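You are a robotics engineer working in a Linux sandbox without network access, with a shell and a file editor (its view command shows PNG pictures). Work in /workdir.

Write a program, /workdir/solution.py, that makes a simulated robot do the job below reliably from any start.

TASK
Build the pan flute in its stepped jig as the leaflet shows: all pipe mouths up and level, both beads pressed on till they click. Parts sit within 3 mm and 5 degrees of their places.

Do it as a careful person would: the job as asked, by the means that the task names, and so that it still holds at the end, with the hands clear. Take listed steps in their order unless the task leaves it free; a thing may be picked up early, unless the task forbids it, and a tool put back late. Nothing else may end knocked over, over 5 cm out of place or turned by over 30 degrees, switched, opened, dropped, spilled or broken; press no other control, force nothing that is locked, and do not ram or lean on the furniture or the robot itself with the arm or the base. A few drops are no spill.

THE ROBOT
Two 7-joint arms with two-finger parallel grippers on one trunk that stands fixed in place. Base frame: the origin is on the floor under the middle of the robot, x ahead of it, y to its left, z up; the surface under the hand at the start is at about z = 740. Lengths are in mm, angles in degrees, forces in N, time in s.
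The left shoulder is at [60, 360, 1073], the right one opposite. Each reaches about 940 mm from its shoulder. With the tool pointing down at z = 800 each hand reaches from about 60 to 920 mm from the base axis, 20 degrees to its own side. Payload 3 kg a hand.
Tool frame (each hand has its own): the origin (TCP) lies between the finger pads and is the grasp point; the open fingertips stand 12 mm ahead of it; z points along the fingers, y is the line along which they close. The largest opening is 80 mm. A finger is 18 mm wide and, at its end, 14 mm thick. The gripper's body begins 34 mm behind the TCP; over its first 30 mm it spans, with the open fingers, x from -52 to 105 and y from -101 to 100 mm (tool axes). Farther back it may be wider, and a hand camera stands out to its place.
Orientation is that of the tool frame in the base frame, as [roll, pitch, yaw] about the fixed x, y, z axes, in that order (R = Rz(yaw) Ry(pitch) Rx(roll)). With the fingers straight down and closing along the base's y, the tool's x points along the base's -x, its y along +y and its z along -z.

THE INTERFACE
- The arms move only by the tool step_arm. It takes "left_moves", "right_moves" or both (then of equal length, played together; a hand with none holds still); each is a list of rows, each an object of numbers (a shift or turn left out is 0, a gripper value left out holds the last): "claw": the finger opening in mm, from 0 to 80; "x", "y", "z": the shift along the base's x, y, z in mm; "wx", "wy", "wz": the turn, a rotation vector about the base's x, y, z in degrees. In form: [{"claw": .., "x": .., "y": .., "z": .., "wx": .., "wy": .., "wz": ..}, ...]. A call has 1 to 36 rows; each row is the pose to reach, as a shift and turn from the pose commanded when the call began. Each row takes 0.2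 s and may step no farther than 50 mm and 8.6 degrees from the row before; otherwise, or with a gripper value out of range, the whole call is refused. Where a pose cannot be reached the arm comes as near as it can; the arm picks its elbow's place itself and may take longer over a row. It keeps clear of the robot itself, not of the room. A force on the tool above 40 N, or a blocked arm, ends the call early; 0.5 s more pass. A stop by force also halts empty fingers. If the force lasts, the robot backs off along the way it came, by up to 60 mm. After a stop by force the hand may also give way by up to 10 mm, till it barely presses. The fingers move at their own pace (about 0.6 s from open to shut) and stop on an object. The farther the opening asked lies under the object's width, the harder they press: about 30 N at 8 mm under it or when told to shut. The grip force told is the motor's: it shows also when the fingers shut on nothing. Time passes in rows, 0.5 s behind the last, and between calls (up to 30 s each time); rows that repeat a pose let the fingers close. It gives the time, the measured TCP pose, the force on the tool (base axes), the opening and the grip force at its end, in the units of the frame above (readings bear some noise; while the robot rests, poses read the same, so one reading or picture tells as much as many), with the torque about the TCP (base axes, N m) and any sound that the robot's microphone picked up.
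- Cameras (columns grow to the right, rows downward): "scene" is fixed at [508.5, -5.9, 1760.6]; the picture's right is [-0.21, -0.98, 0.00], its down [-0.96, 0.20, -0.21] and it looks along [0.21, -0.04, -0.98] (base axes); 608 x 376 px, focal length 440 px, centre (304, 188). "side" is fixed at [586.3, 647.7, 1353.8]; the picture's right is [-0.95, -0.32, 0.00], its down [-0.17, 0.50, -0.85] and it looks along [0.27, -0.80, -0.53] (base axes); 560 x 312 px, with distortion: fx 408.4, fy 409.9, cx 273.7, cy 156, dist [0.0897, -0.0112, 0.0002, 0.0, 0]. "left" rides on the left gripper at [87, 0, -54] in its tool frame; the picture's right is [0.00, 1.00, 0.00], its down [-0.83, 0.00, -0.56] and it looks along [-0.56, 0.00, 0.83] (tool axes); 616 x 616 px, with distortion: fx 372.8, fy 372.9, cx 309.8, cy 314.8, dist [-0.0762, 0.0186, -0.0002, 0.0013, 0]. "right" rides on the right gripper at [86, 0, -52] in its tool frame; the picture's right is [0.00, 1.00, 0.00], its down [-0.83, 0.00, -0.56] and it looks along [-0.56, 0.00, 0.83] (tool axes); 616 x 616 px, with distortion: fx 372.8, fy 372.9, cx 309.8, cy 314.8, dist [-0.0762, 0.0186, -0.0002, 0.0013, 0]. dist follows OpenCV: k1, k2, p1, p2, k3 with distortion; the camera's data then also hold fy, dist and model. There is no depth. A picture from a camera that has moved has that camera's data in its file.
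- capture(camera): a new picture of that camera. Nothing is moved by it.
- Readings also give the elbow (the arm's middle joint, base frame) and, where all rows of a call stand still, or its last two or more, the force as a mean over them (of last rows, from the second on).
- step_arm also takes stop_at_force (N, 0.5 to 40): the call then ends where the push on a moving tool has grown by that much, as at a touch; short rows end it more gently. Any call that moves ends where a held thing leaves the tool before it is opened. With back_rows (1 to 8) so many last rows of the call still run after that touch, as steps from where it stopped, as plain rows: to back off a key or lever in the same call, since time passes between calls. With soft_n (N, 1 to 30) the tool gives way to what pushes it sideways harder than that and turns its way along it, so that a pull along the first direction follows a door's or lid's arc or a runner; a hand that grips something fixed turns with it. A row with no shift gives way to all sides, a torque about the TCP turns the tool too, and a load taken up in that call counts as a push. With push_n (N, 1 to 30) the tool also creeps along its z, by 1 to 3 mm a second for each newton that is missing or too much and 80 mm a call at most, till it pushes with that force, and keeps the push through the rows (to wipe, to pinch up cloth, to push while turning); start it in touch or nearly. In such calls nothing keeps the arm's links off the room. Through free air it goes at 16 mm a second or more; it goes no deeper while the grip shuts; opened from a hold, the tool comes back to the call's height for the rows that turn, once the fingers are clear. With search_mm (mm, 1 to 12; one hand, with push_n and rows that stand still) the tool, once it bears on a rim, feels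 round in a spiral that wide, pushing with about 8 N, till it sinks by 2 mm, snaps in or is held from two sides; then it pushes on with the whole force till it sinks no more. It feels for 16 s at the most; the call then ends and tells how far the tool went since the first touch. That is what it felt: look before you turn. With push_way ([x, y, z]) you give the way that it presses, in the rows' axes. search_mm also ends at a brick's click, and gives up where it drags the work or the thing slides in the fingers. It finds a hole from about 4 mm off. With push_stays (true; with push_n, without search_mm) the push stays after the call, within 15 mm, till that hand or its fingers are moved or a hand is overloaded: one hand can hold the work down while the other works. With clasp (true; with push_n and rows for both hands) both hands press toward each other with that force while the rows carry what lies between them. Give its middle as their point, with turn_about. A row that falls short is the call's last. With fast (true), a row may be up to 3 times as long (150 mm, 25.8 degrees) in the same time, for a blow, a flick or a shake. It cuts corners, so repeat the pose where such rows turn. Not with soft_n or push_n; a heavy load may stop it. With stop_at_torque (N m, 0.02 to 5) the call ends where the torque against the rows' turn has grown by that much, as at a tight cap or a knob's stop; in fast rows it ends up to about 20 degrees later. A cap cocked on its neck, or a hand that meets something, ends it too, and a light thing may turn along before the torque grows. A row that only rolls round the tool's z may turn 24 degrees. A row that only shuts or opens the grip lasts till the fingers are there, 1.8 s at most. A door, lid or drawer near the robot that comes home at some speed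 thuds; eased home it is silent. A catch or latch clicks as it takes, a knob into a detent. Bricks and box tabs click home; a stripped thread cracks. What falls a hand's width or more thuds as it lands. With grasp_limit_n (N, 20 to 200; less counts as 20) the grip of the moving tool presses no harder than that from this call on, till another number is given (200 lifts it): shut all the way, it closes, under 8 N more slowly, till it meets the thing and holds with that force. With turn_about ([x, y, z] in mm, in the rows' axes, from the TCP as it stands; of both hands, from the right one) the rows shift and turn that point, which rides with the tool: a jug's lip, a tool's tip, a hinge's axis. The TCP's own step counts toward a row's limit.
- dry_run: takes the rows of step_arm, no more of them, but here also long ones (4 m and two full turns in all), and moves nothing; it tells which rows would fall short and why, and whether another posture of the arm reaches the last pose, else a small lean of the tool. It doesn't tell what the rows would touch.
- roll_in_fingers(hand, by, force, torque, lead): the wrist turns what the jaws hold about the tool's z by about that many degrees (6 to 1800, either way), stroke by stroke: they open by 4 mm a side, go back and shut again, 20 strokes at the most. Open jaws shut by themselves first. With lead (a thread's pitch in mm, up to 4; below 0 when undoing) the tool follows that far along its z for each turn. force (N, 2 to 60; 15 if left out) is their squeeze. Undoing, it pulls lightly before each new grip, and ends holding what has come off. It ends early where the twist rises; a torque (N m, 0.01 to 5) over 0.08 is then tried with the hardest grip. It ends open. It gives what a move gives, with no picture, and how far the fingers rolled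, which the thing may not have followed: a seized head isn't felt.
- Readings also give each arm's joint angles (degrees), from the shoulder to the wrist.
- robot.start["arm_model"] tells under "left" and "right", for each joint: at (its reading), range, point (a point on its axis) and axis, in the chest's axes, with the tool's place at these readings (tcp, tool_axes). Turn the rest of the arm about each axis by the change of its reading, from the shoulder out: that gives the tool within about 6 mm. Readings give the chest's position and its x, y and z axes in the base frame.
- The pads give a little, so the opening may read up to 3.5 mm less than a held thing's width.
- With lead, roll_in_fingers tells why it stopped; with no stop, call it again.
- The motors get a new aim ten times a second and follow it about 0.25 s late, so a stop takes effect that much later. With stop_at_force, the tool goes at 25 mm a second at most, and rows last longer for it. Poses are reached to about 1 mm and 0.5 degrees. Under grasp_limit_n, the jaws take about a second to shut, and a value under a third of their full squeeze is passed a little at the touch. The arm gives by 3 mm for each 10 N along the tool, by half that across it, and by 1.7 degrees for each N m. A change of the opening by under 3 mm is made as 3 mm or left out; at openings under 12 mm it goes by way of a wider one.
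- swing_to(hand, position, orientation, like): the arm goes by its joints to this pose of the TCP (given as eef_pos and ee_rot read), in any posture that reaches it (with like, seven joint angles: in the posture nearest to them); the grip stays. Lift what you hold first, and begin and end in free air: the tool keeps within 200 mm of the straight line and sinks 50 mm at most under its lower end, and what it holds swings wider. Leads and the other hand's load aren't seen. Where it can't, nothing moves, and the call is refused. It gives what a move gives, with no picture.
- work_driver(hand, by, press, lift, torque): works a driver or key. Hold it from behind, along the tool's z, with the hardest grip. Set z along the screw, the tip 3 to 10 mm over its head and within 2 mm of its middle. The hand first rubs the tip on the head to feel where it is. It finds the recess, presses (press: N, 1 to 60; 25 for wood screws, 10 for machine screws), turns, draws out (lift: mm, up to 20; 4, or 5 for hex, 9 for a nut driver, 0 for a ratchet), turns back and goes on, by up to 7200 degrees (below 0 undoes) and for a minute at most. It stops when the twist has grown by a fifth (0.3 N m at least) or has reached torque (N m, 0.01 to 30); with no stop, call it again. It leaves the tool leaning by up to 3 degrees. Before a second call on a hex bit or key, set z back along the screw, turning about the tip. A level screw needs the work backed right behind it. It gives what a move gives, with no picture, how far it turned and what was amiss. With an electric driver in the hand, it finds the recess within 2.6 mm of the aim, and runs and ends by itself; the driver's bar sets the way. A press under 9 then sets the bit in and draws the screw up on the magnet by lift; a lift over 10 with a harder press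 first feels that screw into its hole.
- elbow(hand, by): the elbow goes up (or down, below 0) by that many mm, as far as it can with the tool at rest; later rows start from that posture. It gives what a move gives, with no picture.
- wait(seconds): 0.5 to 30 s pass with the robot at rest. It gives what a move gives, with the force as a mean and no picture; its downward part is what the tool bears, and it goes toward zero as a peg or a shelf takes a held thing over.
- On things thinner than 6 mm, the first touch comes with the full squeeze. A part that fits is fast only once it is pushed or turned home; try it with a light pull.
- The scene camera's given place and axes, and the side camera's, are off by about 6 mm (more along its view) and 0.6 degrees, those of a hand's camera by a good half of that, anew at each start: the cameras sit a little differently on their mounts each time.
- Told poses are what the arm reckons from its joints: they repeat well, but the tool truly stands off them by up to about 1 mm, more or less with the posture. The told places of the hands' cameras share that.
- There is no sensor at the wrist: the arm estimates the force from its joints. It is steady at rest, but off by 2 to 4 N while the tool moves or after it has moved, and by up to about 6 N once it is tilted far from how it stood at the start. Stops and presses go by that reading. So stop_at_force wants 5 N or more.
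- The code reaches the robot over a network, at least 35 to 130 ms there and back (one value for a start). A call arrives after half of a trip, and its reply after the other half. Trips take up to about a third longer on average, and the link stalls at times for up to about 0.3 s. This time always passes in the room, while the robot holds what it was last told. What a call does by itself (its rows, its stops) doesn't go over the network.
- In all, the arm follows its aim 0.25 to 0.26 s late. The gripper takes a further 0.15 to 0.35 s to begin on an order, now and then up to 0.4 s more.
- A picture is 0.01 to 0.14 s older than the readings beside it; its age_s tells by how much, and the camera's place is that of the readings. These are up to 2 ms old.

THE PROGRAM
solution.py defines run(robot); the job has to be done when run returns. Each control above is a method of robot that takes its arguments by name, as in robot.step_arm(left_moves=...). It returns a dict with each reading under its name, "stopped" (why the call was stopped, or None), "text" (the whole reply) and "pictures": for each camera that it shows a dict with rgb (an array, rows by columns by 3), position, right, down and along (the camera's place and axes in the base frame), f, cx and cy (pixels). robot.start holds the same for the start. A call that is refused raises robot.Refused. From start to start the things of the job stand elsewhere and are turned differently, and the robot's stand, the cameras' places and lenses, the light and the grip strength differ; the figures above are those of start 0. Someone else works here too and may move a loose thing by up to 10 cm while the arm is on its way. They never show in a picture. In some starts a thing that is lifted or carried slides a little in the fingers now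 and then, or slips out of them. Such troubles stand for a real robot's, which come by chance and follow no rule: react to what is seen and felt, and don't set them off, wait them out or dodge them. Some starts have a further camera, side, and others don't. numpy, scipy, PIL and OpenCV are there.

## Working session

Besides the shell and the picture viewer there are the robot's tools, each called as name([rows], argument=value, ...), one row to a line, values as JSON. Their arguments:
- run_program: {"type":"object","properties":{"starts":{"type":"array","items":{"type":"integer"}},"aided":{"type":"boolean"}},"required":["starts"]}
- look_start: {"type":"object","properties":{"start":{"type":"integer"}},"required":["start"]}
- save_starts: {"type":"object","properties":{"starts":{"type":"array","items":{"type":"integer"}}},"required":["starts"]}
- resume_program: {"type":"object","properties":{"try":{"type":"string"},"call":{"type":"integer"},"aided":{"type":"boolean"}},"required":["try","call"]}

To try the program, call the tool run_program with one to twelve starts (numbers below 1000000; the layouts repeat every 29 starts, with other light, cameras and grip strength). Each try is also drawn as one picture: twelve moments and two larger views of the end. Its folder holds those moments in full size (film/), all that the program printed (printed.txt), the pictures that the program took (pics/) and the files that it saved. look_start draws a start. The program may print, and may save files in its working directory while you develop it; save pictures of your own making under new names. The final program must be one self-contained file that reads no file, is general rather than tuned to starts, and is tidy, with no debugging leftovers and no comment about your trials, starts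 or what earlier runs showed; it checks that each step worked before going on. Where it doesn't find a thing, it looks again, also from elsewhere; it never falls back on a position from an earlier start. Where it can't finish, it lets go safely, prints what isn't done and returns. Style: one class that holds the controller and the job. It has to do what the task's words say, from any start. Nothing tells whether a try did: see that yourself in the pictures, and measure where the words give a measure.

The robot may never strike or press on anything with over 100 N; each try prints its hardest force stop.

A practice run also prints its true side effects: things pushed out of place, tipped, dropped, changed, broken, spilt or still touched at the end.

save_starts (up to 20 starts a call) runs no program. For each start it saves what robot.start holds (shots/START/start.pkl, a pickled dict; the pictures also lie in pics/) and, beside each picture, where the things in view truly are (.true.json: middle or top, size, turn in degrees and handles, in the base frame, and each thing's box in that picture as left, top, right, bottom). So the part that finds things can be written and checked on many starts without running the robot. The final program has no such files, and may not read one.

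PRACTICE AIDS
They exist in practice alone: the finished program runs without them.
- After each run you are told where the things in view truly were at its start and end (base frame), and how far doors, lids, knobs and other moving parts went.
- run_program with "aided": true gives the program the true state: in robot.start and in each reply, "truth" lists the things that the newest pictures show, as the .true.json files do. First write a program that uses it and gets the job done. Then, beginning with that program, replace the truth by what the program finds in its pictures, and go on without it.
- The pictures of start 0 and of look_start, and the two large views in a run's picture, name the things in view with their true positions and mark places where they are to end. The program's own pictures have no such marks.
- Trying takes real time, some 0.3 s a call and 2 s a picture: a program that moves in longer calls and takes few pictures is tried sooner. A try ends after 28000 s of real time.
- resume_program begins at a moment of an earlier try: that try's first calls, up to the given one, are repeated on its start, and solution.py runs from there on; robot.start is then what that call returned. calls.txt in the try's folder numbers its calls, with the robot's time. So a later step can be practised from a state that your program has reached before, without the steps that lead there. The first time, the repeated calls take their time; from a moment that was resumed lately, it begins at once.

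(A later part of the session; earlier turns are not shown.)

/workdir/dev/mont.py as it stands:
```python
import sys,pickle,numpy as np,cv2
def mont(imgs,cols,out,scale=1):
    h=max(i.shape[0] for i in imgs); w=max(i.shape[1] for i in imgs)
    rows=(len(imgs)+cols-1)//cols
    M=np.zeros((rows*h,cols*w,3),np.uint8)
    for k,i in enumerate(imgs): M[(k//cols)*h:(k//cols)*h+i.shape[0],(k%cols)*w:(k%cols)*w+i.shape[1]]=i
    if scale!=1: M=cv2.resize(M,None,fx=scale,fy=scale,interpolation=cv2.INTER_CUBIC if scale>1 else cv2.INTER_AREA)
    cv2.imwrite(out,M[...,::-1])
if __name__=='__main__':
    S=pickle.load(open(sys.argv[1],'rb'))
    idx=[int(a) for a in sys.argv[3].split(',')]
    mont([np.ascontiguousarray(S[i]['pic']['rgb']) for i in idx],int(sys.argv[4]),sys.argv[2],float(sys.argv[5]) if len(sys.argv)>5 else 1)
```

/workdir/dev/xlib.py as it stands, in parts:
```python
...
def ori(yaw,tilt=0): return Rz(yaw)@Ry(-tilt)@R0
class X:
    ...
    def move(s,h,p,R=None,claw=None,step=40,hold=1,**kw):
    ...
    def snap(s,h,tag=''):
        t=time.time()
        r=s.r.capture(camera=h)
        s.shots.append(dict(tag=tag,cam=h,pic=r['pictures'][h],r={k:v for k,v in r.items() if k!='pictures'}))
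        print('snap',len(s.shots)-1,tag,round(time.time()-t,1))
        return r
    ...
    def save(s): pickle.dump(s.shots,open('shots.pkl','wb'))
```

View /workdir/v/a.png

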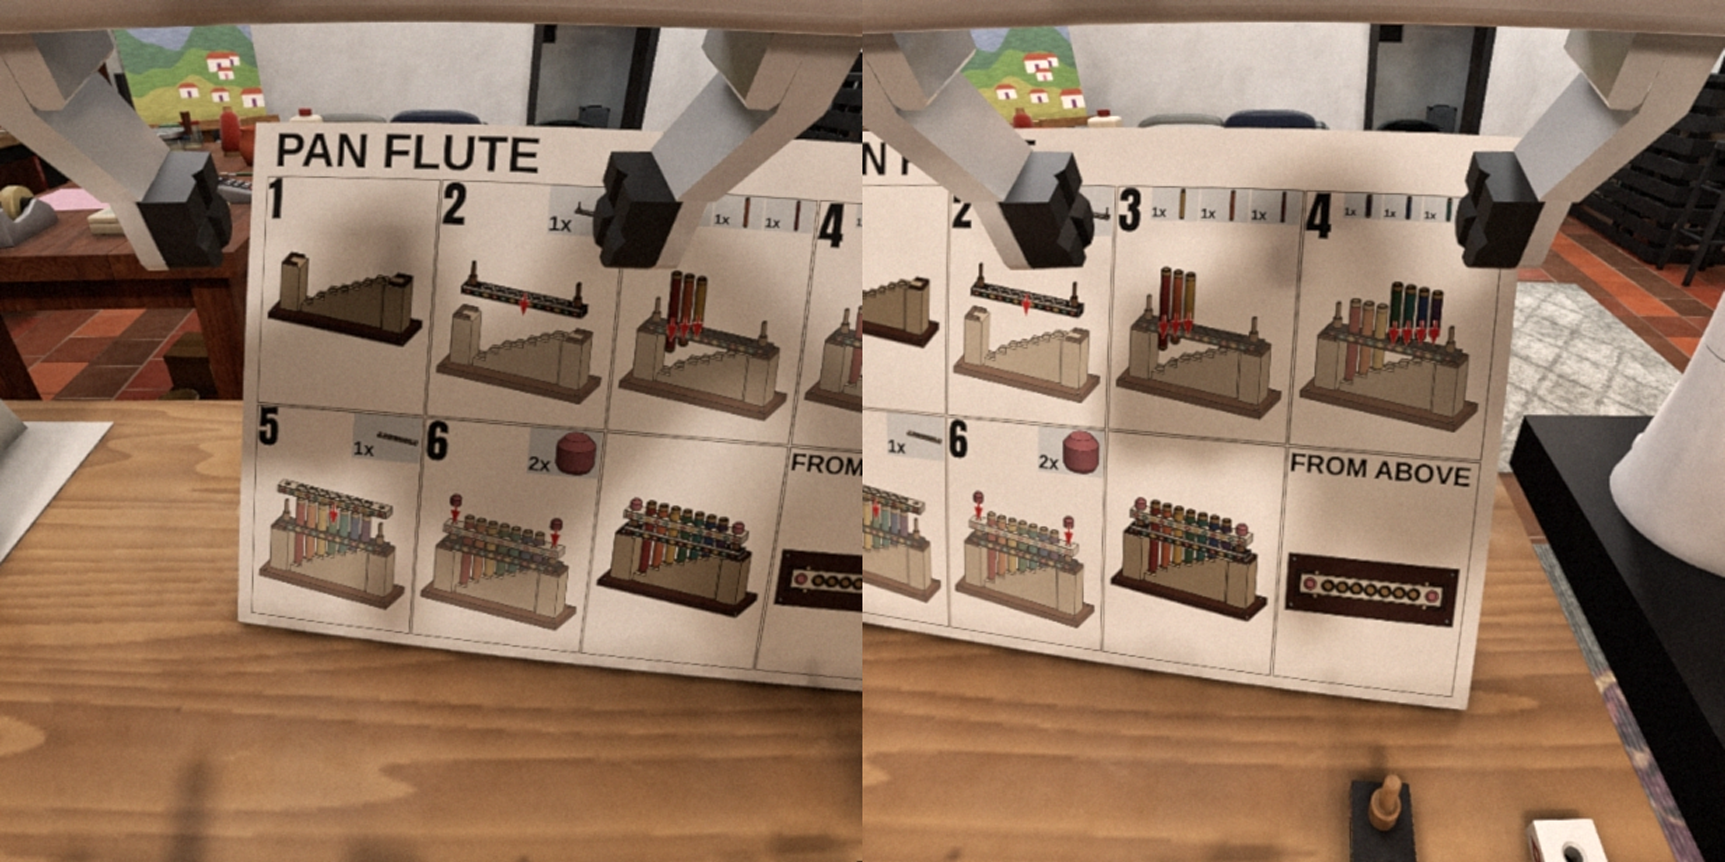

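View /workdir/v/b.png

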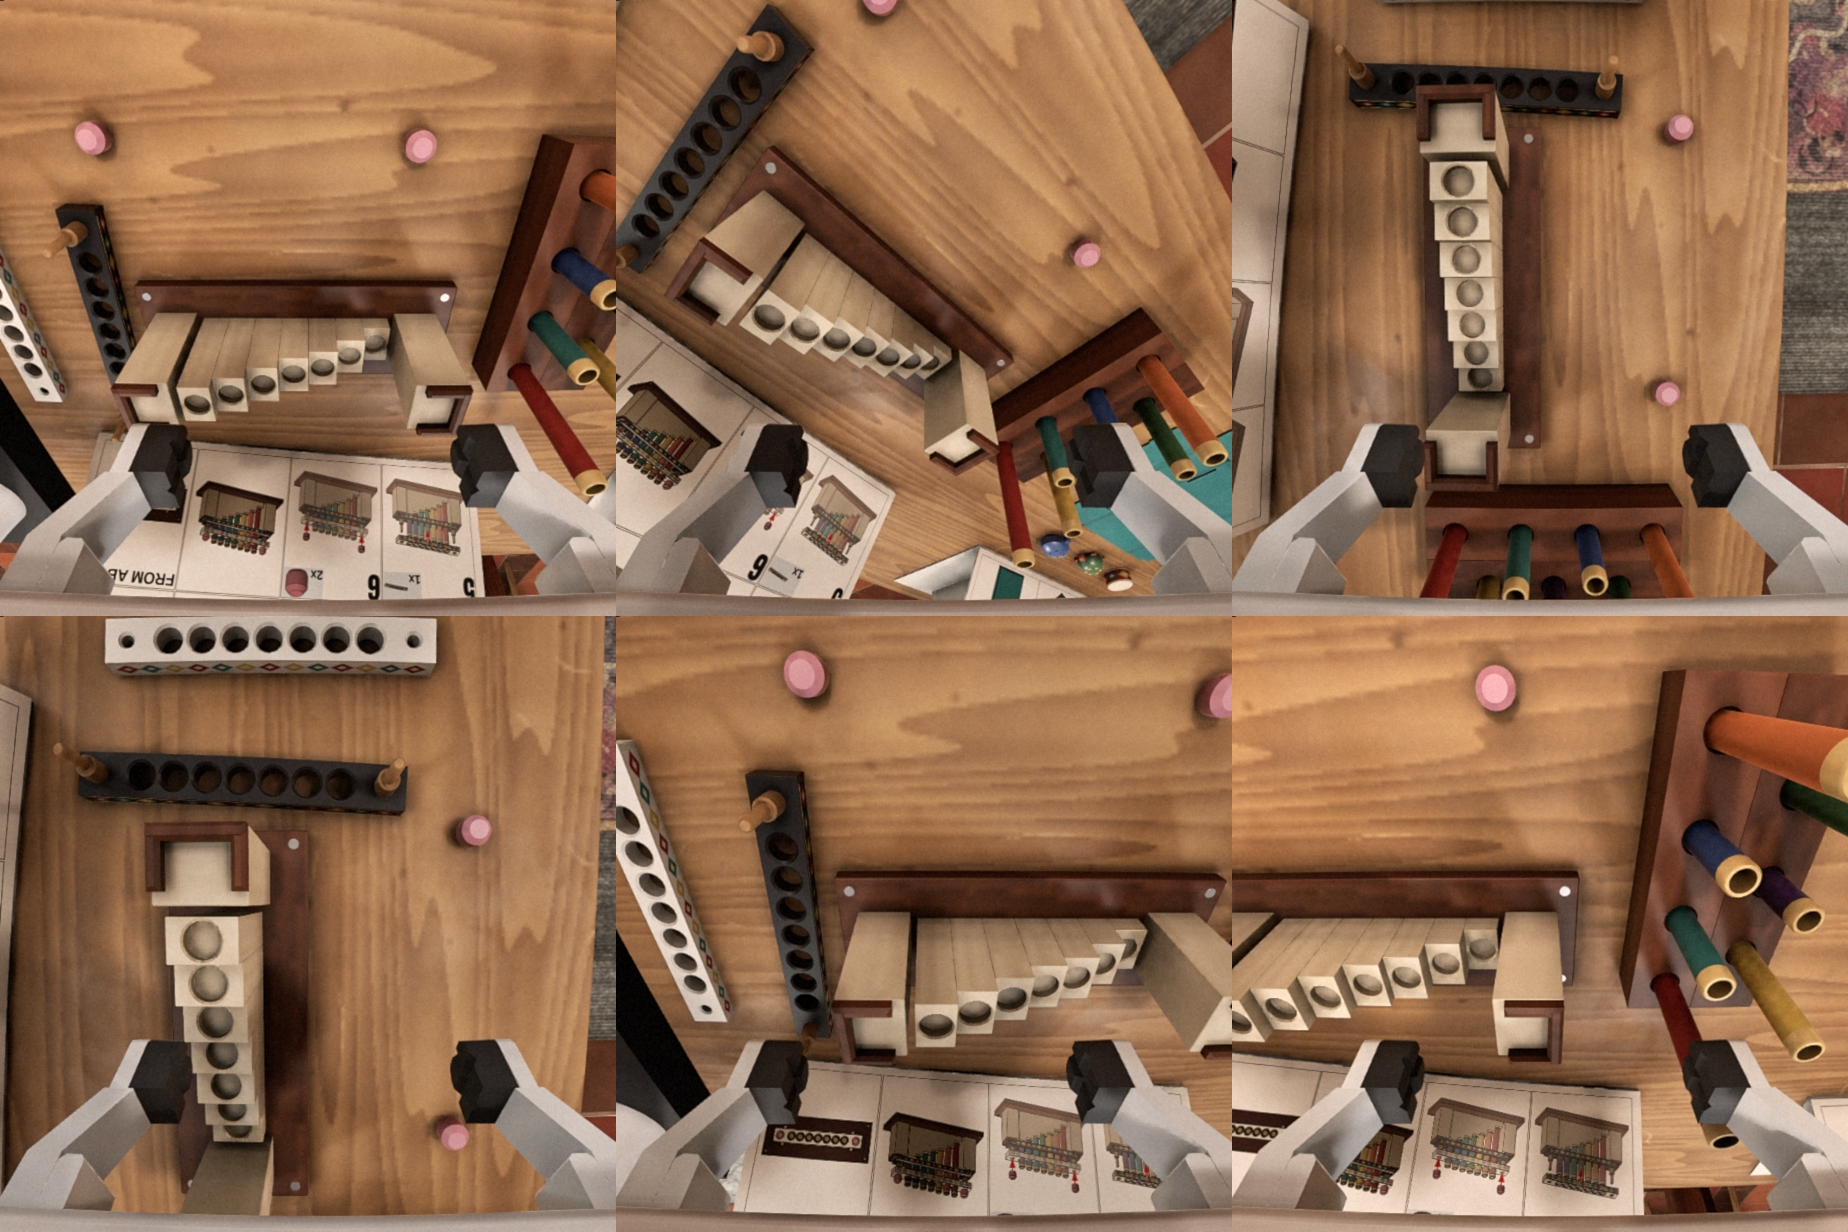

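View /workdir/v/c.png

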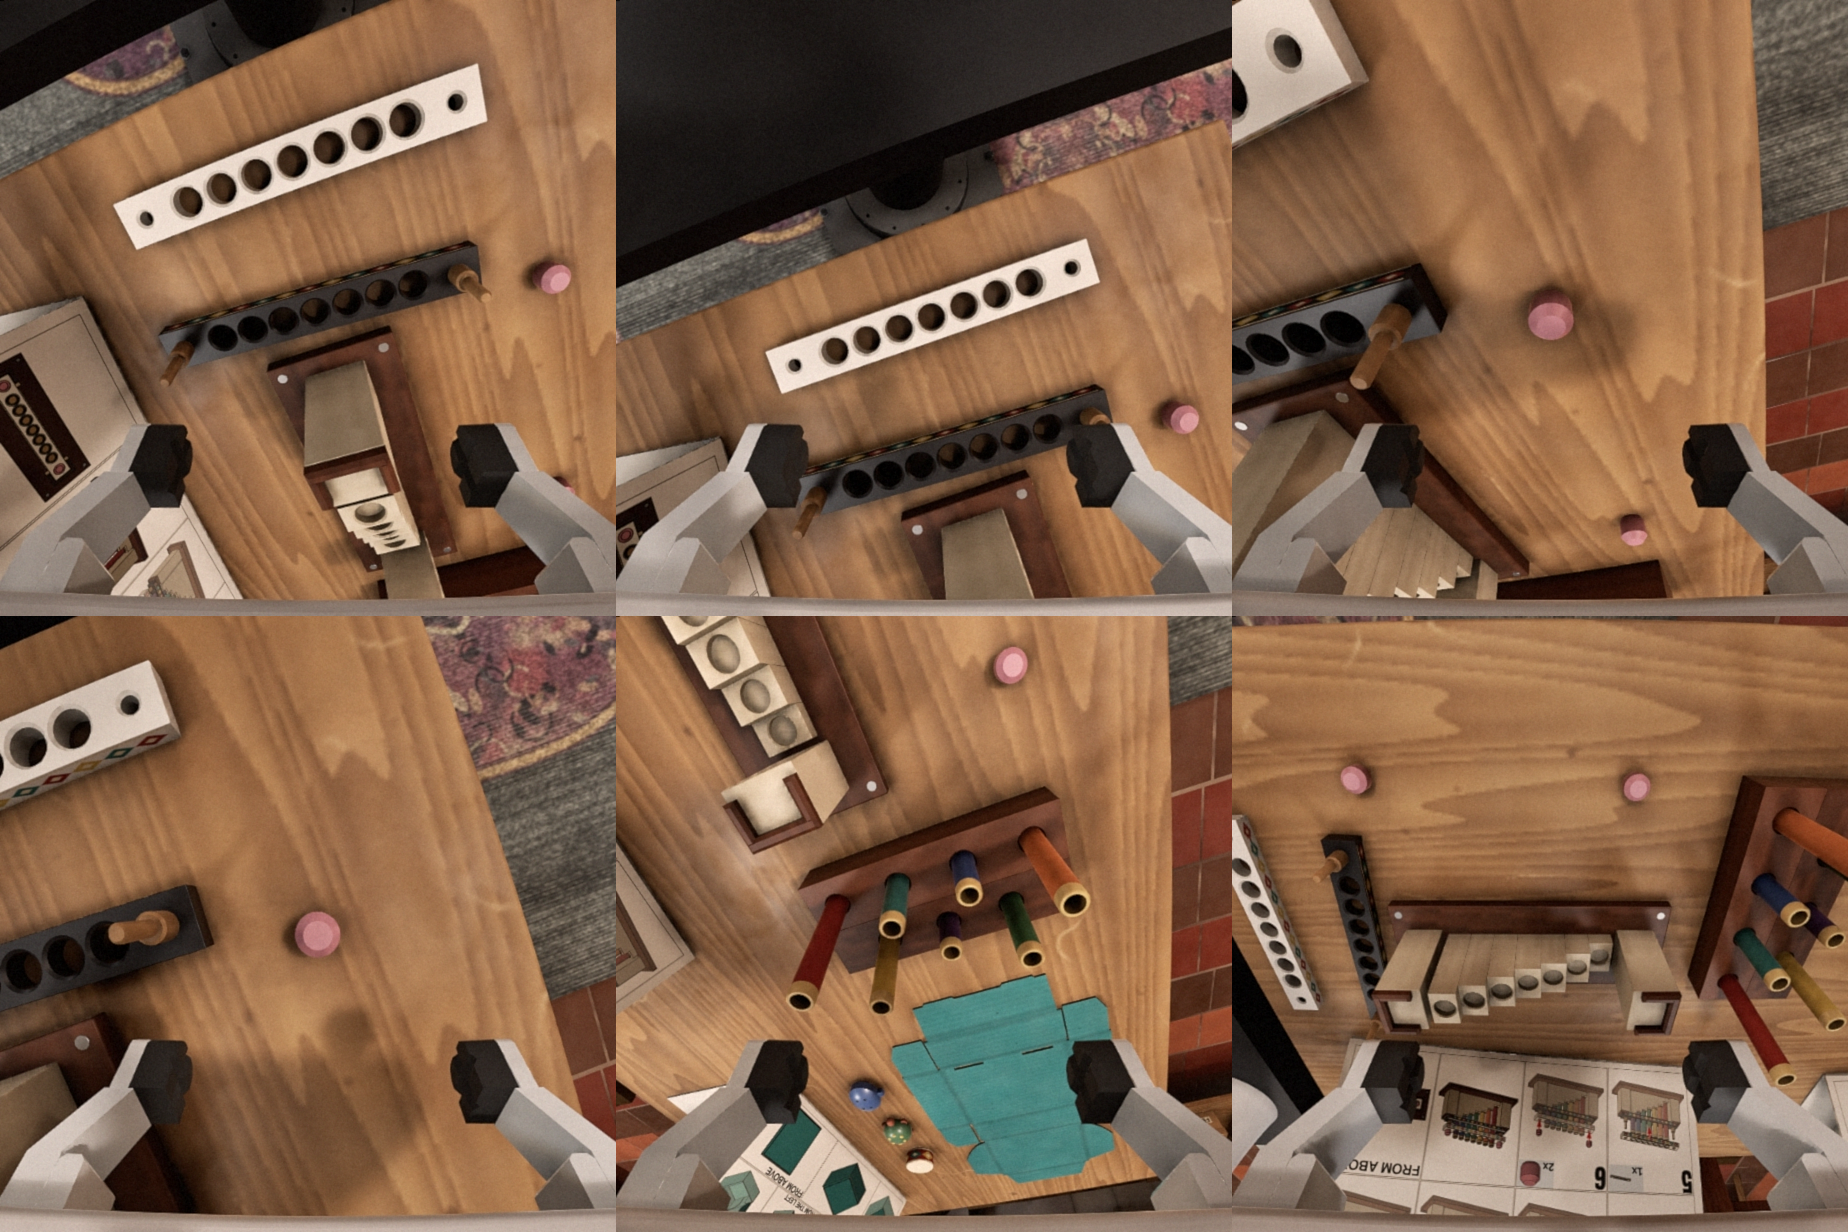

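```bash
cd /workdir; cat > dev/crop.py <<'E'
import cv2,numpy as np
def crop(img,x0,y0,w,h,s,gamma=1.0):
    a=img[y0:y0+h,x0:x0+w]
    a=(255*(a/255.)**gamma).astype(np.uint8)
    a=cv2.resize(a,None,fx=s,fy=s,interpolation=cv2.INTER_CUBIC)
    for x in range((x0+19)//20*20,x0+w,20):
        X=int((x-x0+.5)*s); cv2.line(a,(X,0),(X,6),(0,255,255),1); cv2.putText(a,str(x),(X-10,18),0,.35,(0,255,255),1)
    for y in range((y0+19)//20*20,y0+h,20):
        Y=int((y-y0+.5)*s); cv2.line(a,(0,Y),(6,Y),(0,255,255),1); cv2.putText(a,str(y),(8,Y+4),0,.35,(0,255,255),1)
    return a
E
python3 - <<'E'
import sys;sys.path.insert(0,'dev')
from mont import *; from crop import crop
S=pickle.load(open('runs/004_start4/shots.pkl','rb'))
g=lambda i:S[i]['pic']['rgb']
mont([crop(g(7),130,190,170,170,4,.7),crop(g(8),200,310,170,170,4,.7),crop(g(13),80,240,170,170,4,.6),crop(g(12),70,240,170,170,4,.6),crop(g(13),0,30,170,170,4,1),crop(g(9),230,330,170,170,4,.7)],3,'v/a.png',1)
E
```

```text
(no output)
```

View /workdir/v/a.png

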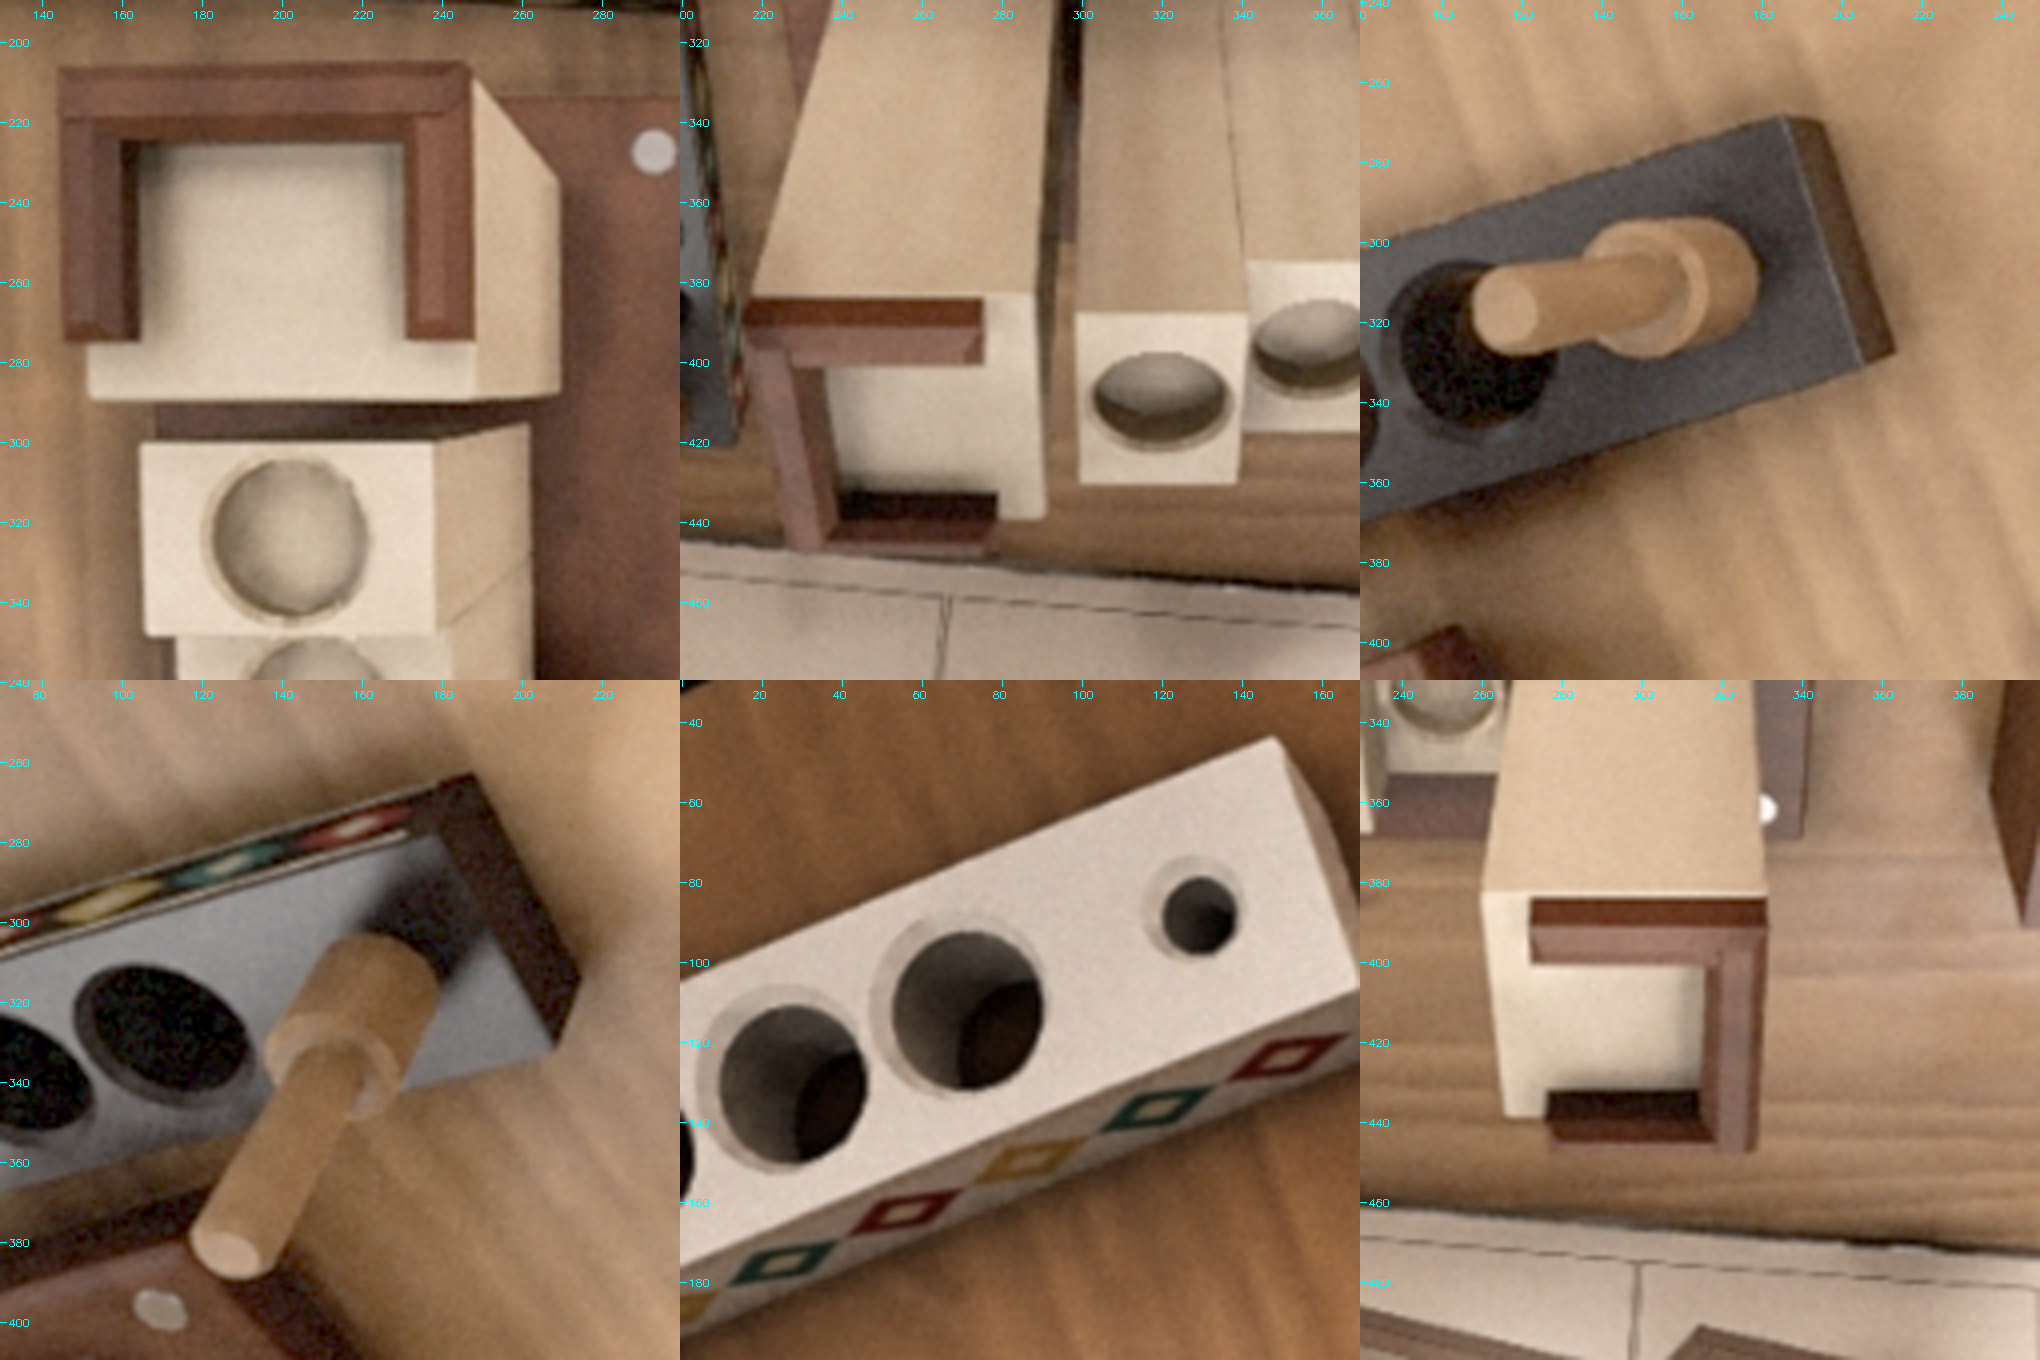

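```bash
cd /workdir; cat > dev/geo.py <<'E'
import numpy as np,cv2,pickle
from scipy.spatial.transform import Rotation as Rot
from scipy.optimize import least_squares
def campose(sh,he=np.zeros(6)):
    p=sh['pic']; C=np.array([p['right'],p['down'],p['along']]).T; U,_,V=np.linalg.svd(C); C=U@V
    return np.array(p['position'])+C@he[:3], C@Rot.from_rotvec(he[3:],degrees=True).as_matrix()
def KD(p): return np.array([[p['f'],0,p['cx']],[0,p.get('fy',p['f']),p['cy']],[0,0,1]]),np.array(p.get('dist',np.zeros(5)),float)
def und(p,uv):
    K,D=KD(p); return cv2.undistortPointsIter(np.array(uv,float).reshape(-1,1,2),K,D,None,None,(3,30,1e-9)).reshape(-1,2)
def proj(sh,P,he=np.zeros(6)):
    t,C=campose(sh,he); K,D=KD(sh['pic']); Q=(np.array(P,float).reshape(-1,3)-t)@C
    return cv2.projectPoints(Q,np.zeros(3),np.zeros(3),K,D)[0].reshape(-1,2)
def tri(S,obs,he=np.zeros(6)):
    A=np.zeros((3,3));b=np.zeros(3)
    for i,uv in obs.items():
        t,C=campose(S[i],he); d=C@np.r_[und(S[i]['pic'],uv)[0],1]; d/=np.linalg.norm(d); M=np.eye(3)-np.outer(d,d); A+=M;b+=M@t
    P=np.linalg.solve(A,b)
    return P,max(np.linalg.norm(proj(S[i],P,he)[0]-uv) for i,uv in obs.items())
def onz(sh,uv,z,he=np.zeros(6)):
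    t,C=campose(sh,he); d=np.c_[und(sh['pic'],uv),np.ones(len(np.reshape(uv,(-1,2))))]@C.T
    return t+d*((z-t[2])/d[:,2:])
E
cat > dev/ba.py <<'E'
import sys;sys.path.insert(0,'dev')
from geo import *
S=pickle.load(open('runs/004_start4/shots.pkl','rb'))
idx=list(range(2,15))
sift=cv2.SIFT_create(3000,contrastThreshold=0.01)
F={i:sift.detectAndCompute(cv2.cvtColor(S[i]['pic']['rgb'],cv2.COLOR_RGB2GRAY),None) for i in idx}
pairs=[]
for a in idx:
  for b in idx:
    if a>=b: continue
    if np.linalg.norm(S[a]['pic']['position']-S[b]['pic']['position'])<30: continue
    m=cv2.BFMatcher().knnMatch(F[a][1],F[b][1],k=2)
    m=[x for x,y in m if x.distance<.7*y.distance]
    if not m: continue
    A=np.array([F[a][0][x.queryIdx].pt for x in m])-.25;B=np.array([F[b][0][x.trainIdx].pt for x in m])-.25
    k=(A[:,1]<420)&(B[:,1]<420)
    if k.sum()>3: pairs.append((a,b,np.c_[und(S[a]['pic'],A[k]),np.ones(k.sum())],np.c_[und(S[b]['pic'],B[k]),np.ones(k.sum())]))
def res(he):
    o=[]
    for a,b,A,B in pairs:
        ta,Ca=campose(S[a],he);tb,Cb=campose(S[b],he)
        da=A@Ca.T;db=B@Cb.T; n=np.cross(tb-ta,da); n/=np.linalg.norm(n,axis=1)[:,None]
        o.append((n*db).sum(1)/np.linalg.norm(db,axis=1)*372)
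    return np.concatenate(o)
he=np.zeros(6)
for sc in (5,2,1,.5):
    r=least_squares(res,he,loss='cauchy',f_scale=sc);he=r.x
    print(he.round(2),np.median(abs(r.fun)),len(r.fun))
np.save('dev/he4.npy',he)
def T(n,o): P,e=tri(S,o,he);print(n,P.round(1),round(e,1))
T('screw a',{3:(146,297),6:(296,139),7:(293,227),8:(232,275)})
T('screw b',{3:(444,298),6:(297,439),7:(296,570),9:(332,274)})
c3=[(197,403),(230,393),(262,383),(293,373),(322,367),(349,354),(376,342)]
c6=[(226,181),(230,221),(233,259),(238,293),(240,325),(244,353),(248,377)]
for k in range(7): T('cup',{3:c3[k],6:c6[k]})
T('step0 corner',{7:(237.7,299.5),8:(298.3,387)})
T('step0 corner',{7:(238.2,347.5),8:(340.5,387.3)})
T('step0 corner',{7:(163.8,299.5),8:(299,430)})
T('step0 corner',{7:(165.3,347.8),8:(338.6,430)})
T('post corner',{7:(248,288.5),8:(288,382.5)})
T('post corner',{7:(151.2,289),8:(290.5,438.8)})
T('fence foot in',{7:(230.7,274),8:(275,400)})
T('fence foot out',{7:(247.7,274),8:(274.5,383.7)})
T('fence top out',{7:(244.7,271),8:(274.5,391)})
T('fence far foot',{7:(163.8,274),8:(278.5,432)})
T('peg tip',{12:(126,382),13:(116,318)})
T('peg collar',{12:(152,335.5),13:(150.7,311.5)})
T('pbar corner',{12:(178,278.5),13:(185,268.5)})
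T('pbar corner',{12:(208,331),13:(205,330.5)})
print('ubar',onz(S[13],[(147.5,43.5),(169,106),(127.5,86.5),(69,109.5),(25,128.5)],754,he).round(1))
print('small hole in',onz(S[13],[(119.5,88),(138.5,88),(129,78),(129,98)],752,he).round(1))
print('small hole out',onz(S[13],[(115,86),(140,86),(127.5,73),(127.5,99)],754,he).round(1))
print('hole in',onz(S[13],[(52,112),(90,112),(71,91.7),(71,132)],752,he).round(1))
print('hole out',onz(S[13],[(46,110),(91.3,110),(69,86),(69,133)],754,he).round(1))
E
python3 dev/ba.py
```

```text
[-3.51 -2.34 -7.57 -0.13  0.01  0.1 ] 0.5781169953302989 3725
[-3.45 -2.29 -7.61 -0.14 -0.01  0.09] 0.5730637399393126 3725
[-3.46 -2.27 -7.61 -0.13 -0.    0.09] 0.5700663270947715 3725
[-3.49 -2.29 -7.57 -0.14  0.    0.09] 0.5756461053809204 3725
screw a [398.7 -28.9 752. ] 1.3
screw b [630.6 -28.4 753.4] 1.4
cup [451.9 -64.8 828.3] 0.1
cup [472.4 -64.7 819.1] 0.2
cup [493.4 -65.3 808.8] 0.6
cup [514.6 -64.3 799.6] 0.2
cup [535.7 -64.6 792.8] 0.4
cup [557.1 -65.  777.7] 0.6
cup [579.2 -65.2 762.4] 0.7
step0 corner [441.1 -49.  828.6] 0.2
step0 corner [461.8 -49.1 828.8] 0.1
step0 corner [441.  -81.3 828.8] 0.1
step0 corner [462.2 -81.3 828.8] 0.2
post corner [436.4 -44.2 830.4] 0.1
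post corner [436.4 -85.7 831.2] 0.0
fence foot in [430.3 -50.3 835.9] 0.0
fence foot out [430.2 -44.1 831.3] 0.2
fence top out [429.8 -44.7 835.4] 1.5
fence far foot [430.1 -80.1 831.1] 0.2
peg tip [363.9  26.7 792.7] 0.7
peg collar [363.8  27.4 767.9] 1.0
pbar corner [351.   41.8 753.5] 0.4
pbar corner [378.2  40.1 752.9] 0.3
ubar [[259.   59.9 754. ]
 [286.5  59.5 754. ]
 [272.4  46.  754. ]
 [271.7  19.3 754. ]
 [271.6  -1.7 754. ]]
small hole in [[270.4  42.  752. ]
 [273.5  49.6 752. ]
 [268.   47.3 752. ]
 [275.8  44.4 752. ]]
small hole out [[270.2  41.1 754. ]
 [274.2  51.  754. ]
 [267.2  47.9 754. ]
 [277.3  44.2 754. ]]
hole in [[268.4  11.  752. ]
 [274.9  26.6 752. ]
 [263.7  21.8 752. ]
 [279.5  15.8 752. ]]
hole out [[268.    9.8 754. ]
 [275.6  28.2 754. ]
 [262.6  22.7 754. ]
 [280.8  15.8 754. ]]
```

```bash
cd /workdir; cat > solution.py <<'E'
import sys,os
sys.path.insert(0,'/workdir/dev')
from xlib import *
def look(x,h,cam,target,up,tag):
    a=np.array(target,float)-cam; a/=np.linalg.norm(a)
    r=np.cross(np.array(up,float),a); r/=np.linalg.norm(r); d=np.cross(a,r)
    Ct=np.array([[0,1,0],[-.829,0,-.559],[-.559,0,.829]]).T
    R=np.array([r,d,a]).T@Ct.T
    R=Rot.from_matrix(R).as_matrix()
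    x.move(h,np.array(cam)-R@np.array([86,0,-53.]),R,hold=3); x.snap(h,tag)
def dry(x,h,p,R):
    p0,Ra=x.cmd[h]; w=Rot.from_matrix(R@Ra.T).as_rotvec(degrees=True); d=np.array(p)-p0
    rows=[dict(zip(('x','y','z','wx','wy','wz'),map(float,np.r_[d*a,w*a]))) for a in (.5,1)]
    r=x.r.dry_run(**{h+'_moves':rows}); print('DRY',p,{k:v for k,v in r.items() if k!='pictures'})
def run(robot):
    x=X(robot)
    dry(x,'left',[800,360,760],ori(0))
    dry(x,'left',[870,360,760],ori(0))
    dry(x,'left',[910,118,752],ori(-16,45))
    x.move('right',[500,-60,1050],ori(0),claw=30)
    x.move('left',[500,330,1050],ori(0))
    look(x,'left',[500,260,1130],[500,-60,1130],[0,0,1],'side')
    x.move('right',[500,-30,1050],ori(-45),hold=3);x.snap('left')
    x.move('right',[500,-30,1050],ori(-90),hold=3);x.snap('left')
    x.move('right',[500,-30,1050],ori(0),hold=3);x.snap('left');x.snap('right')
    x.move('right',[500,-30,1050],ori(90),hold=3,claw=0);x.snap('left');x.snap('right')
    x.move('right',[500,90,1130],ori(90),hold=3,claw=30);x.snap('left');x.snap('right')
    x.move('right',[500,60,1130],ori(45),hold=3,claw=30);x.snap('left')
    x.move('right',[500,40,1130],ori(0),hold=3,claw=30);x.snap('left')
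    x.move('right',[500,-250,1100],ori(0))
    x.move('left',[500,330,1050],ori(0))
    # table contact at several tilts
    for yaw,tilt,z in [(0,0,775),(0,-20,775),(0,-35,780),(0,-45,785),(0,-55,790),(0,-65,800),(0,-45,800),(0,10,790),(0,20,800),(0,30,810)]:
        x.move('right',[590,-250,900],ori(yaw,tilt))
        x.move('right',[590,-250,z],ori(yaw,tilt),hold=3)
        x.move('right',[590,-250,742],step=2 if z<800 else 2.2,stop_at_force=6)
        print('TOUCH',tilt,x.last['right_eef_pos'],x.last['right_moment'],x.last['text'][:200].split('clock')[0])
        x.move('right',[590,-250,900])
    x.save()
E
```

```text
(no output)
```

run_program(starts=[12])

```text
start 12: the program ran to its end; ended at 122 s after 66 calls; force stops 1, the hardest at 40 N; side effects: none; picture: runs/005_start12/film.png
truly, at the start (base frame, mm): pegged flute bar middle [701.0, -223.0, 767.0], turned 8.0 degrees; upper flute bar middle [751.0, -301.0, 747.0], turned 0.0 degrees; flute pipe middle [835.0, 148.0, 812.0], turned -90.0 degrees; flute pipe middle [685.0, 148.0, 805.0], turned -90.0 degrees; flute pipe middle [810.0, 192.0, 798.0], turned -90.0 degrees; flute pipe middle [710.0, 192.0, 795.0], turned -90.0 degrees; flute pipe middle [785.0, 148.0, 790.0], turned -90.0 degrees; flute pipe middle [735.0, 148.0, 785.0], turned -90.0 degrees; flute pipe middle [760.0, 192.0, 780.0], turned -90.0 degrees; locking bead middle [890.0, 74.0, 749.0], turned -28.0 degrees; locking bead middle [728.0, 21.0, 749.0], turned 154.0 degrees; teal gift box left front ear middle [663.0, 386.0, 741.0], turned to -0.0 degrees (shut 90.0, open 0.0); teal gift box inner wall middle [765.0, 328.0, 741.0], turned to -0.0 degrees (shut 90.0, open 0.0); teal gift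 box wall top middle [765.0, 357.0, 741.0], turned to -0.0 degrees (shut 90.0, open 0.0); teal gift box left side middle [663.0, 483.0, 741.0], turned to -0.0 degrees (shut 90.0, open 0.0); teal gift box front wall middle [765.0, 386.0, 741.0], turned to -0.0 degrees (shut 90.0, open 0.0)
truly, at the end (base frame, mm): pegged flute bar middle [780.0, -236.0, 767.0], turned 7.0 degrees; upper flute bar middle [751.0, -301.0, 747.0], turned 0.0 degrees; flute pipe middle [835.0, 148.0, 812.0], turned -90.0 degrees; flute pipe middle [685.0, 148.0, 805.0], turned -90.0 degrees; flute pipe middle [810.0, 192.0, 798.0], turned -90.0 degrees; flute pipe middle [710.0, 192.0, 795.0], turned -90.0 degrees; flute pipe middle [785.0, 148.0, 790.0], turned -90.0 degrees; flute pipe middle [735.0, 148.0, 785.0], turned -90.0 degrees; flute pipe middle [760.0, 192.0, 780.0], turned -90.0 degrees; locking bead middle [890.0, 74.0, 749.0], turned -28.0 degrees; locking bead middle [728.0, 21.0, 749.0], turned 154.0 degrees; teal gift box left front ear middle [663.0, 386.0, 741.0], turned to -0.0 degrees (shut 90.0, open 0.0); teal gift box left side middle [663.0, 483.0, 741.0], turned to -0.0 degrees (shut 90.0, open 0.0); teal gift box inner wall middle [765.0, 328.0, 741.0], turned to -0.0 degrees (shut 90.0, open 0.0); teal gift box wall top middle [765.0, 357.0, 741.0], turned to -0.0 degrees (shut 90.0, open 0.0); teal gift box front wall middle [765.0, 386.0, 741.0], turned to -0.0 degrees (shut 90.0, open 0.0)
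truly, parts that move: teal gift box left front ear turns from 90 (shut) to 0 (open) degrees: -0 at the start, -0 to -0 on the way, -0 at the end; teal gift box inner wall turns from 90 (shut) to 0 (open) degrees: -0 at the start, -0 to -0 on the way, -0 at the end; teal gift box wall top turns from 90 (shut) to 0 (open) degrees: -0 at the start, -0 to -0 on the way, -0 at the end; teal gift box left side turns from 90 (shut) to 0 (open) degrees: -0 at the start, -0 to -0 on the way, -0 at the end; teal gift box front wall turns from 90 (shut) to 0 (open) degrees: -0 at the start, -0 to -0 on the way, -0 at the end
 0.1] [ 0.   0.3 -0.2] F [-1.1, -0.2, -0.9] [118.8, -38.2, -107.3, 130.7, -61.4, 43.0, 53.4] None [] t 94.0 1.7
move right [ 590. -250.  790.] err [ 0.1  0.4 -0.2] [ 0.   0.4 -0.2] F [-1.5, -0.3, -1.1] [132.4, -47.8, -125.4, 126.6, -77.8, 36.8, 63.8] None [] t 95.8 1.4
move right [ 590. -250.  742.] err [ 0.5  0.6 11.4] [ 0.   0.4 -0.2] F [-3.0, -0.4, 0.4] [135.6, -52.2, -129.7, 123.9, -83.3, 35.8, 67.0] stopped in row 20 (right hand): the force on the tool changed by as much as was asked; the commanded pose now lies on the row's line, as far along as the tool got [] t 100.5 3.8
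TOUCH 10 [590.5, -249.4, 753.4] [0.03, -0.25, 0.15] 
move right [ 590. -250.  900.] err [-0.7 -0.1 -0.6] [ 0.1  -0.3   0.02] F [-1.0, -1.1, -0.9] [118.3, -38.7, -106.8, 131.0, -62.4, 43.2, 54.0] None [] t 102.1 1.3
move right [ 590. -250.  900.] err [-0.5 -0.2 -0.1] [-0.  -0.   0.2] F [-1.0, -0.2, -1.2] [118.6, -32.8, -110.4, 135.0, -74.5, 31.2, 64.7] None [] t 103.2 1.2
move right [ 590. -250.  800.] err [-0.1 -0.5 -0.3] [-0.   0.1  0.2] F [-2.2, -0.5, -0.8] [131.7, -44.8, -126.5, 129.4, -95.5, 30.7, 78.9] None [] t 105.0 1.4
move right [ 590. -250.  742.] err [-0.5  0.4 12.3] [-0.   0.1  0.2] F [-2.6, -0.8, 0.1] [135.4, -51.0, -131.2, 126.0, -103.5, 31.4, 83.9] stopped in row 23 (right hand): the force on the tool changed by as much as was asked; the commanded pose now lies on the row's line, as far along as the tool got [] t 110.3 4.0
TOUCH 20 [589.5, -249.6, 754.3] [0.12, -0.42, 0.17] 
move right [ 590. -250.  900.] err [ 0.2 -0.9  0.2] [ 0.  -0.2 -0. ] F [-0.9, 0.1, -1.6] [118.7, -32.6, -110.6, 134.9, -74.5, 31.0, 64.7] None [] t 111.9 1.5
move right [ 590. -250.  900.] err [ 0.  -0.7  0.1] [ 0.  -0.3  0.1] F [-2.0, -0.8, -1.5] [121.3, -28.5, -115.3, 136.1, -95.5, 23.4, 84.8] None [] t 113.0 0.9
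move right [ 590. -250.  810.] err [ 0.4 -0.7  0.2] [ 0.  -0.2  0.1] F [-2.7, -0.7, -1.4] [130.5, -43.0, -125.7, 131.2, -115.7, 29.9, 97.4] None [] t 114.8 1.5
move right [ 590. -250.  742.] err [-0.2 -0.6 12.8] [ 0.09 -0.2   0.15] F [-1.5, 0.3, -0.8] [131.1, -54.4, -127.5, 128.2, -125.3, 35.8, 99.5] stopped in row 27 (right hand): the force on the tool passed its limit at 40 N (the readings are from after the stop); the commanded pose is now the measured one [] t 120.7 4.6
TOUCH 30 [589.8, -250.6, 754.8] [0.06, -0.46, -0.07] 
move right [ 590. -250.  900.] err [ 0.6 -0.1 -0.1] [-0.09 -0.   -0.05] F [-1.8, 0.5, -1.5] [117.8, -32.8, -111.1, 136.1, -97.0, 27.5, 83.9] None [] t 122.3 1.6
```

```bash
cd /workdir; grep -E "DRY" runs/005_start12/printed.txt | cut -c1-900; grep -B1 TOUCH runs/005_start12/printed.txt | cut -c1-260 | head -22; grep ^move runs/005_start12/printed.txt | sed 's/.*\] \(\[[^]]*\]\) \(None\|stop\).*/\1/' | head -30 | paste - - -; python3 dev/mont.py runs/005_start12/shots.pkl v/a.png 1,2,3,5,7,9 3 1
```

```text
DRY [800, 360, 760] {'stopped': None, 'text': 'every row is in reach', 'every row is in reach': ''}
DRY [870, 360, 760] {'stopped': None, 'text': 'left hand would fall short: row 2 (row 2: the arm is stretched; short by 12.0 mm and 0.0 degrees; no clear posture reaches the last pose from here; it does with the tool turned by [0.0, -30.0, 0.0] degrees about the base axes)', 'left hand would fall short': 'row 2 (row 2: the arm is stretched; short by 12.0 mm and 0.0 degrees; no clear posture reaches the last pose from here; it does with the tool turned by [0.0, -30.0, 0.0] degrees about the base axes)'}
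DRY [910, 118, 752] {'stopped': None, 'text': 'every row is in reach', 'every row is in reach': ''}
move right [ 590. -250.  742.] err [ 0.1  0.3 10.2] [-0.1 -0.1 -0.1] F [-1.7, -1.1, -0.6] [141.8, -48.9, -133.9, 121.2, -61.9, 38.0, 52.0] stopped in row 15 (right hand): the force on the tool changed by as much as was asked; the commanded pose now lies on the
TOUCH 0 [590.1, -249.7, 752.2] [-0.09, -0.12, 0.24] 
--
move right [ 590. -250.  742.] err [-0.3  0.2 12.2] [ 0.   0.1 -0.1] F [-1.9, -1.5, -0.2] [143.5, -56.5, -129.8, 108.0, -44.1, 62.2, 37.8] stopped in row 13 (right hand): the force on the tool changed by as much as was asked; the commanded pose now lies on the
TOUCH -20 [589.7, -249.8, 754.2] [0.07, -0.17, 0.26] 
--
move right [ 590. -250.  742.] err [ 0.5 -0.3 13.1] [0.16 0.1  0.29] F [0.1, -0.7, 0.4] [148.7, -63.6, -130.2, 93.6, -36.4, 81.1, 32.2] stopped in row 15 (right hand): the force on the tool changed by as much as was asked; the commanded pose now lies on the ro
TOUCH -35 [590.5, -250.3, 755.1] [-0.02, 0.1, 0.17] 
--
move right [ 590. -250.  742.] err [-0.6  0.3 12.7] [-0.14 -0.1  -0.16] F [-1.4, -1.8, 1.2] [151.3, -71.0, -128.3, 82.4, -35.4, 94.8, 32.1] stopped in row 18 (right hand): the force on the tool changed by as much as was asked; the commanded pose now lies on th
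TOUCH -45 [589.4, -249.7, 754.7] [0.04, -0.43, -0.02] 
--
move right [ 590. -250.  742.] err [ 1.  -0.4 47.4] [ 0.06 -0.3   0.12] F [-1.4, -2.4, 2.9] [155.8, -73.7, -128.2, 70.8, -30.6, 109.5, 30.5] stopped in row 3 (right hand): the force on the tool changed by as much as was asked; the commanded pose now lies on th
TOUCH -55 [591.0, -250.4, 789.4] [-0.01, -0.46, 0.03] 
--
move right [ 590. -250.  742.] err [ 0.   0.6 41.2] [ 0.17  0.   -0.16] F [-1.9, -0.2, 1.0] [163.6, -82.0, -130.3, 52.9, -28.0, 123.7, 28.4] stopped in row 10 (right hand): the force on the tool changed by as much as was asked; the commanded pose now lies on t
TOUCH -65 [590.0, -249.4, 783.2] [0.01, -0.17, 0.12] 
--
move right [ 590. -250.  742.] err [-0.9 -0.9 12.6] [-0.14  0.2   0.04] F [-0.5, -1.3, 0.3] [150.5, -72.3, -126.8, 81.9, -37.0, 96.0, 32.7] stopped in row 24 (right hand): the force on the tool changed by as much as was asked; the commanded pose now lies on th
TOUCH -45 [589.1, -250.9, 754.6] [0.24, -0.05, 0.14] 
--
move right [ 590. -250.  742.] err [ 0.5  0.6 11.4] [ 0.   0.4 -0.2] F [-3.0, -0.4, 0.4] [135.6, -52.2, -129.7, 123.9, -83.3, 35.8, 67.0] stopped in row 20 (right hand): the force on the tool changed by as much as was asked; the commanded pose now lies on the 
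[21.6, -1.4, 12.7, 123.4, 0.3, 57.9, 34.3]	[3.3, -17.0, 0.5, 140.4, 0.1, 56.5, 3.5]	[42.0, -22.9, -31.3, 135.3, 50.1, 62.0, -102.2]
[22.9, 1.8, 14.2, 119.6, -0.7, 58.8, 82.1]	[118.8, 36.1, -92.7, 117.5, 38.8, 69.3, 99.7]	[118.0, 14.3, -84.9, 119.2, 16.6, 60.7, 25.0]
[103.8, 4.2, -67.9, 119.7, 4.6, 58.9, -56.2]	[97.0, 22.7, -61.3, 92.6, 20.4, 76.9, -57.0]	[106.3, 22.7, -73.1, 98.1, 22.5, 75.9, -16.2]
[112.2, 27.8, -83.2, 100.3, 28.4, 78.0, 23.4]	[134.7, 30.4, -127.7, 132.1, 25.3, 69.5, -6.5]	[2.7, -17.0, 1.2, 140.3, 0.3, 56.7, 3.7]
[134.3, -25.3, -122.4, 127.5, -32.1, 43.0, 34.0]	[142.2, -44.2, -133.9, 123.1, -56.4, 37.2, 49.1]	[141.8, -48.9, -133.9, 121.2, -61.9, 38.0, 52.0]
[125.7, -33.9, -112.7, 126.3, -43.8, 48.3, 41.4]	[134.1, -43.4, -116.2, 110.5, -33.3, 73.3, 34.3]	[142.4, -54.3, -128.2, 108.9, -42.5, 63.4, 37.3]
[143.5, -56.5, -129.8, 108.0, -44.1, 62.2, 37.8]	[134.4, -43.1, -116.4, 110.4, -33.3, 73.4, 34.4]	[142.7, -50.7, -120.7, 96.2, -28.3, 91.7, 32.0]
[147.6, -60.9, -128.8, 94.8, -34.9, 82.5, 32.1]	[148.7, -63.6, -130.2, 93.6, -36.4, 81.1, 32.2]	[142.5, -50.7, -120.6, 96.3, -28.4, 91.7, 32.0]
[148.1, -56.1, -123.6, 86.0, -25.5, 103.4, 32.0]	[152.1, -65.7, -130.1, 84.2, -30.9, 95.1, 30.8]	[151.3, -71.0, -128.3, 82.4, -35.4, 94.8, 32.1]
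[145.8, -59.4, -119.1, 85.5, -28.9, 105.0, 34.5]	[152.0, -65.0, -122.2, 73.7, -25.8, 117.0, 33.8]	[156.0, -73.7, -128.3, 70.5, -30.3, 110.0, 30.5]
```

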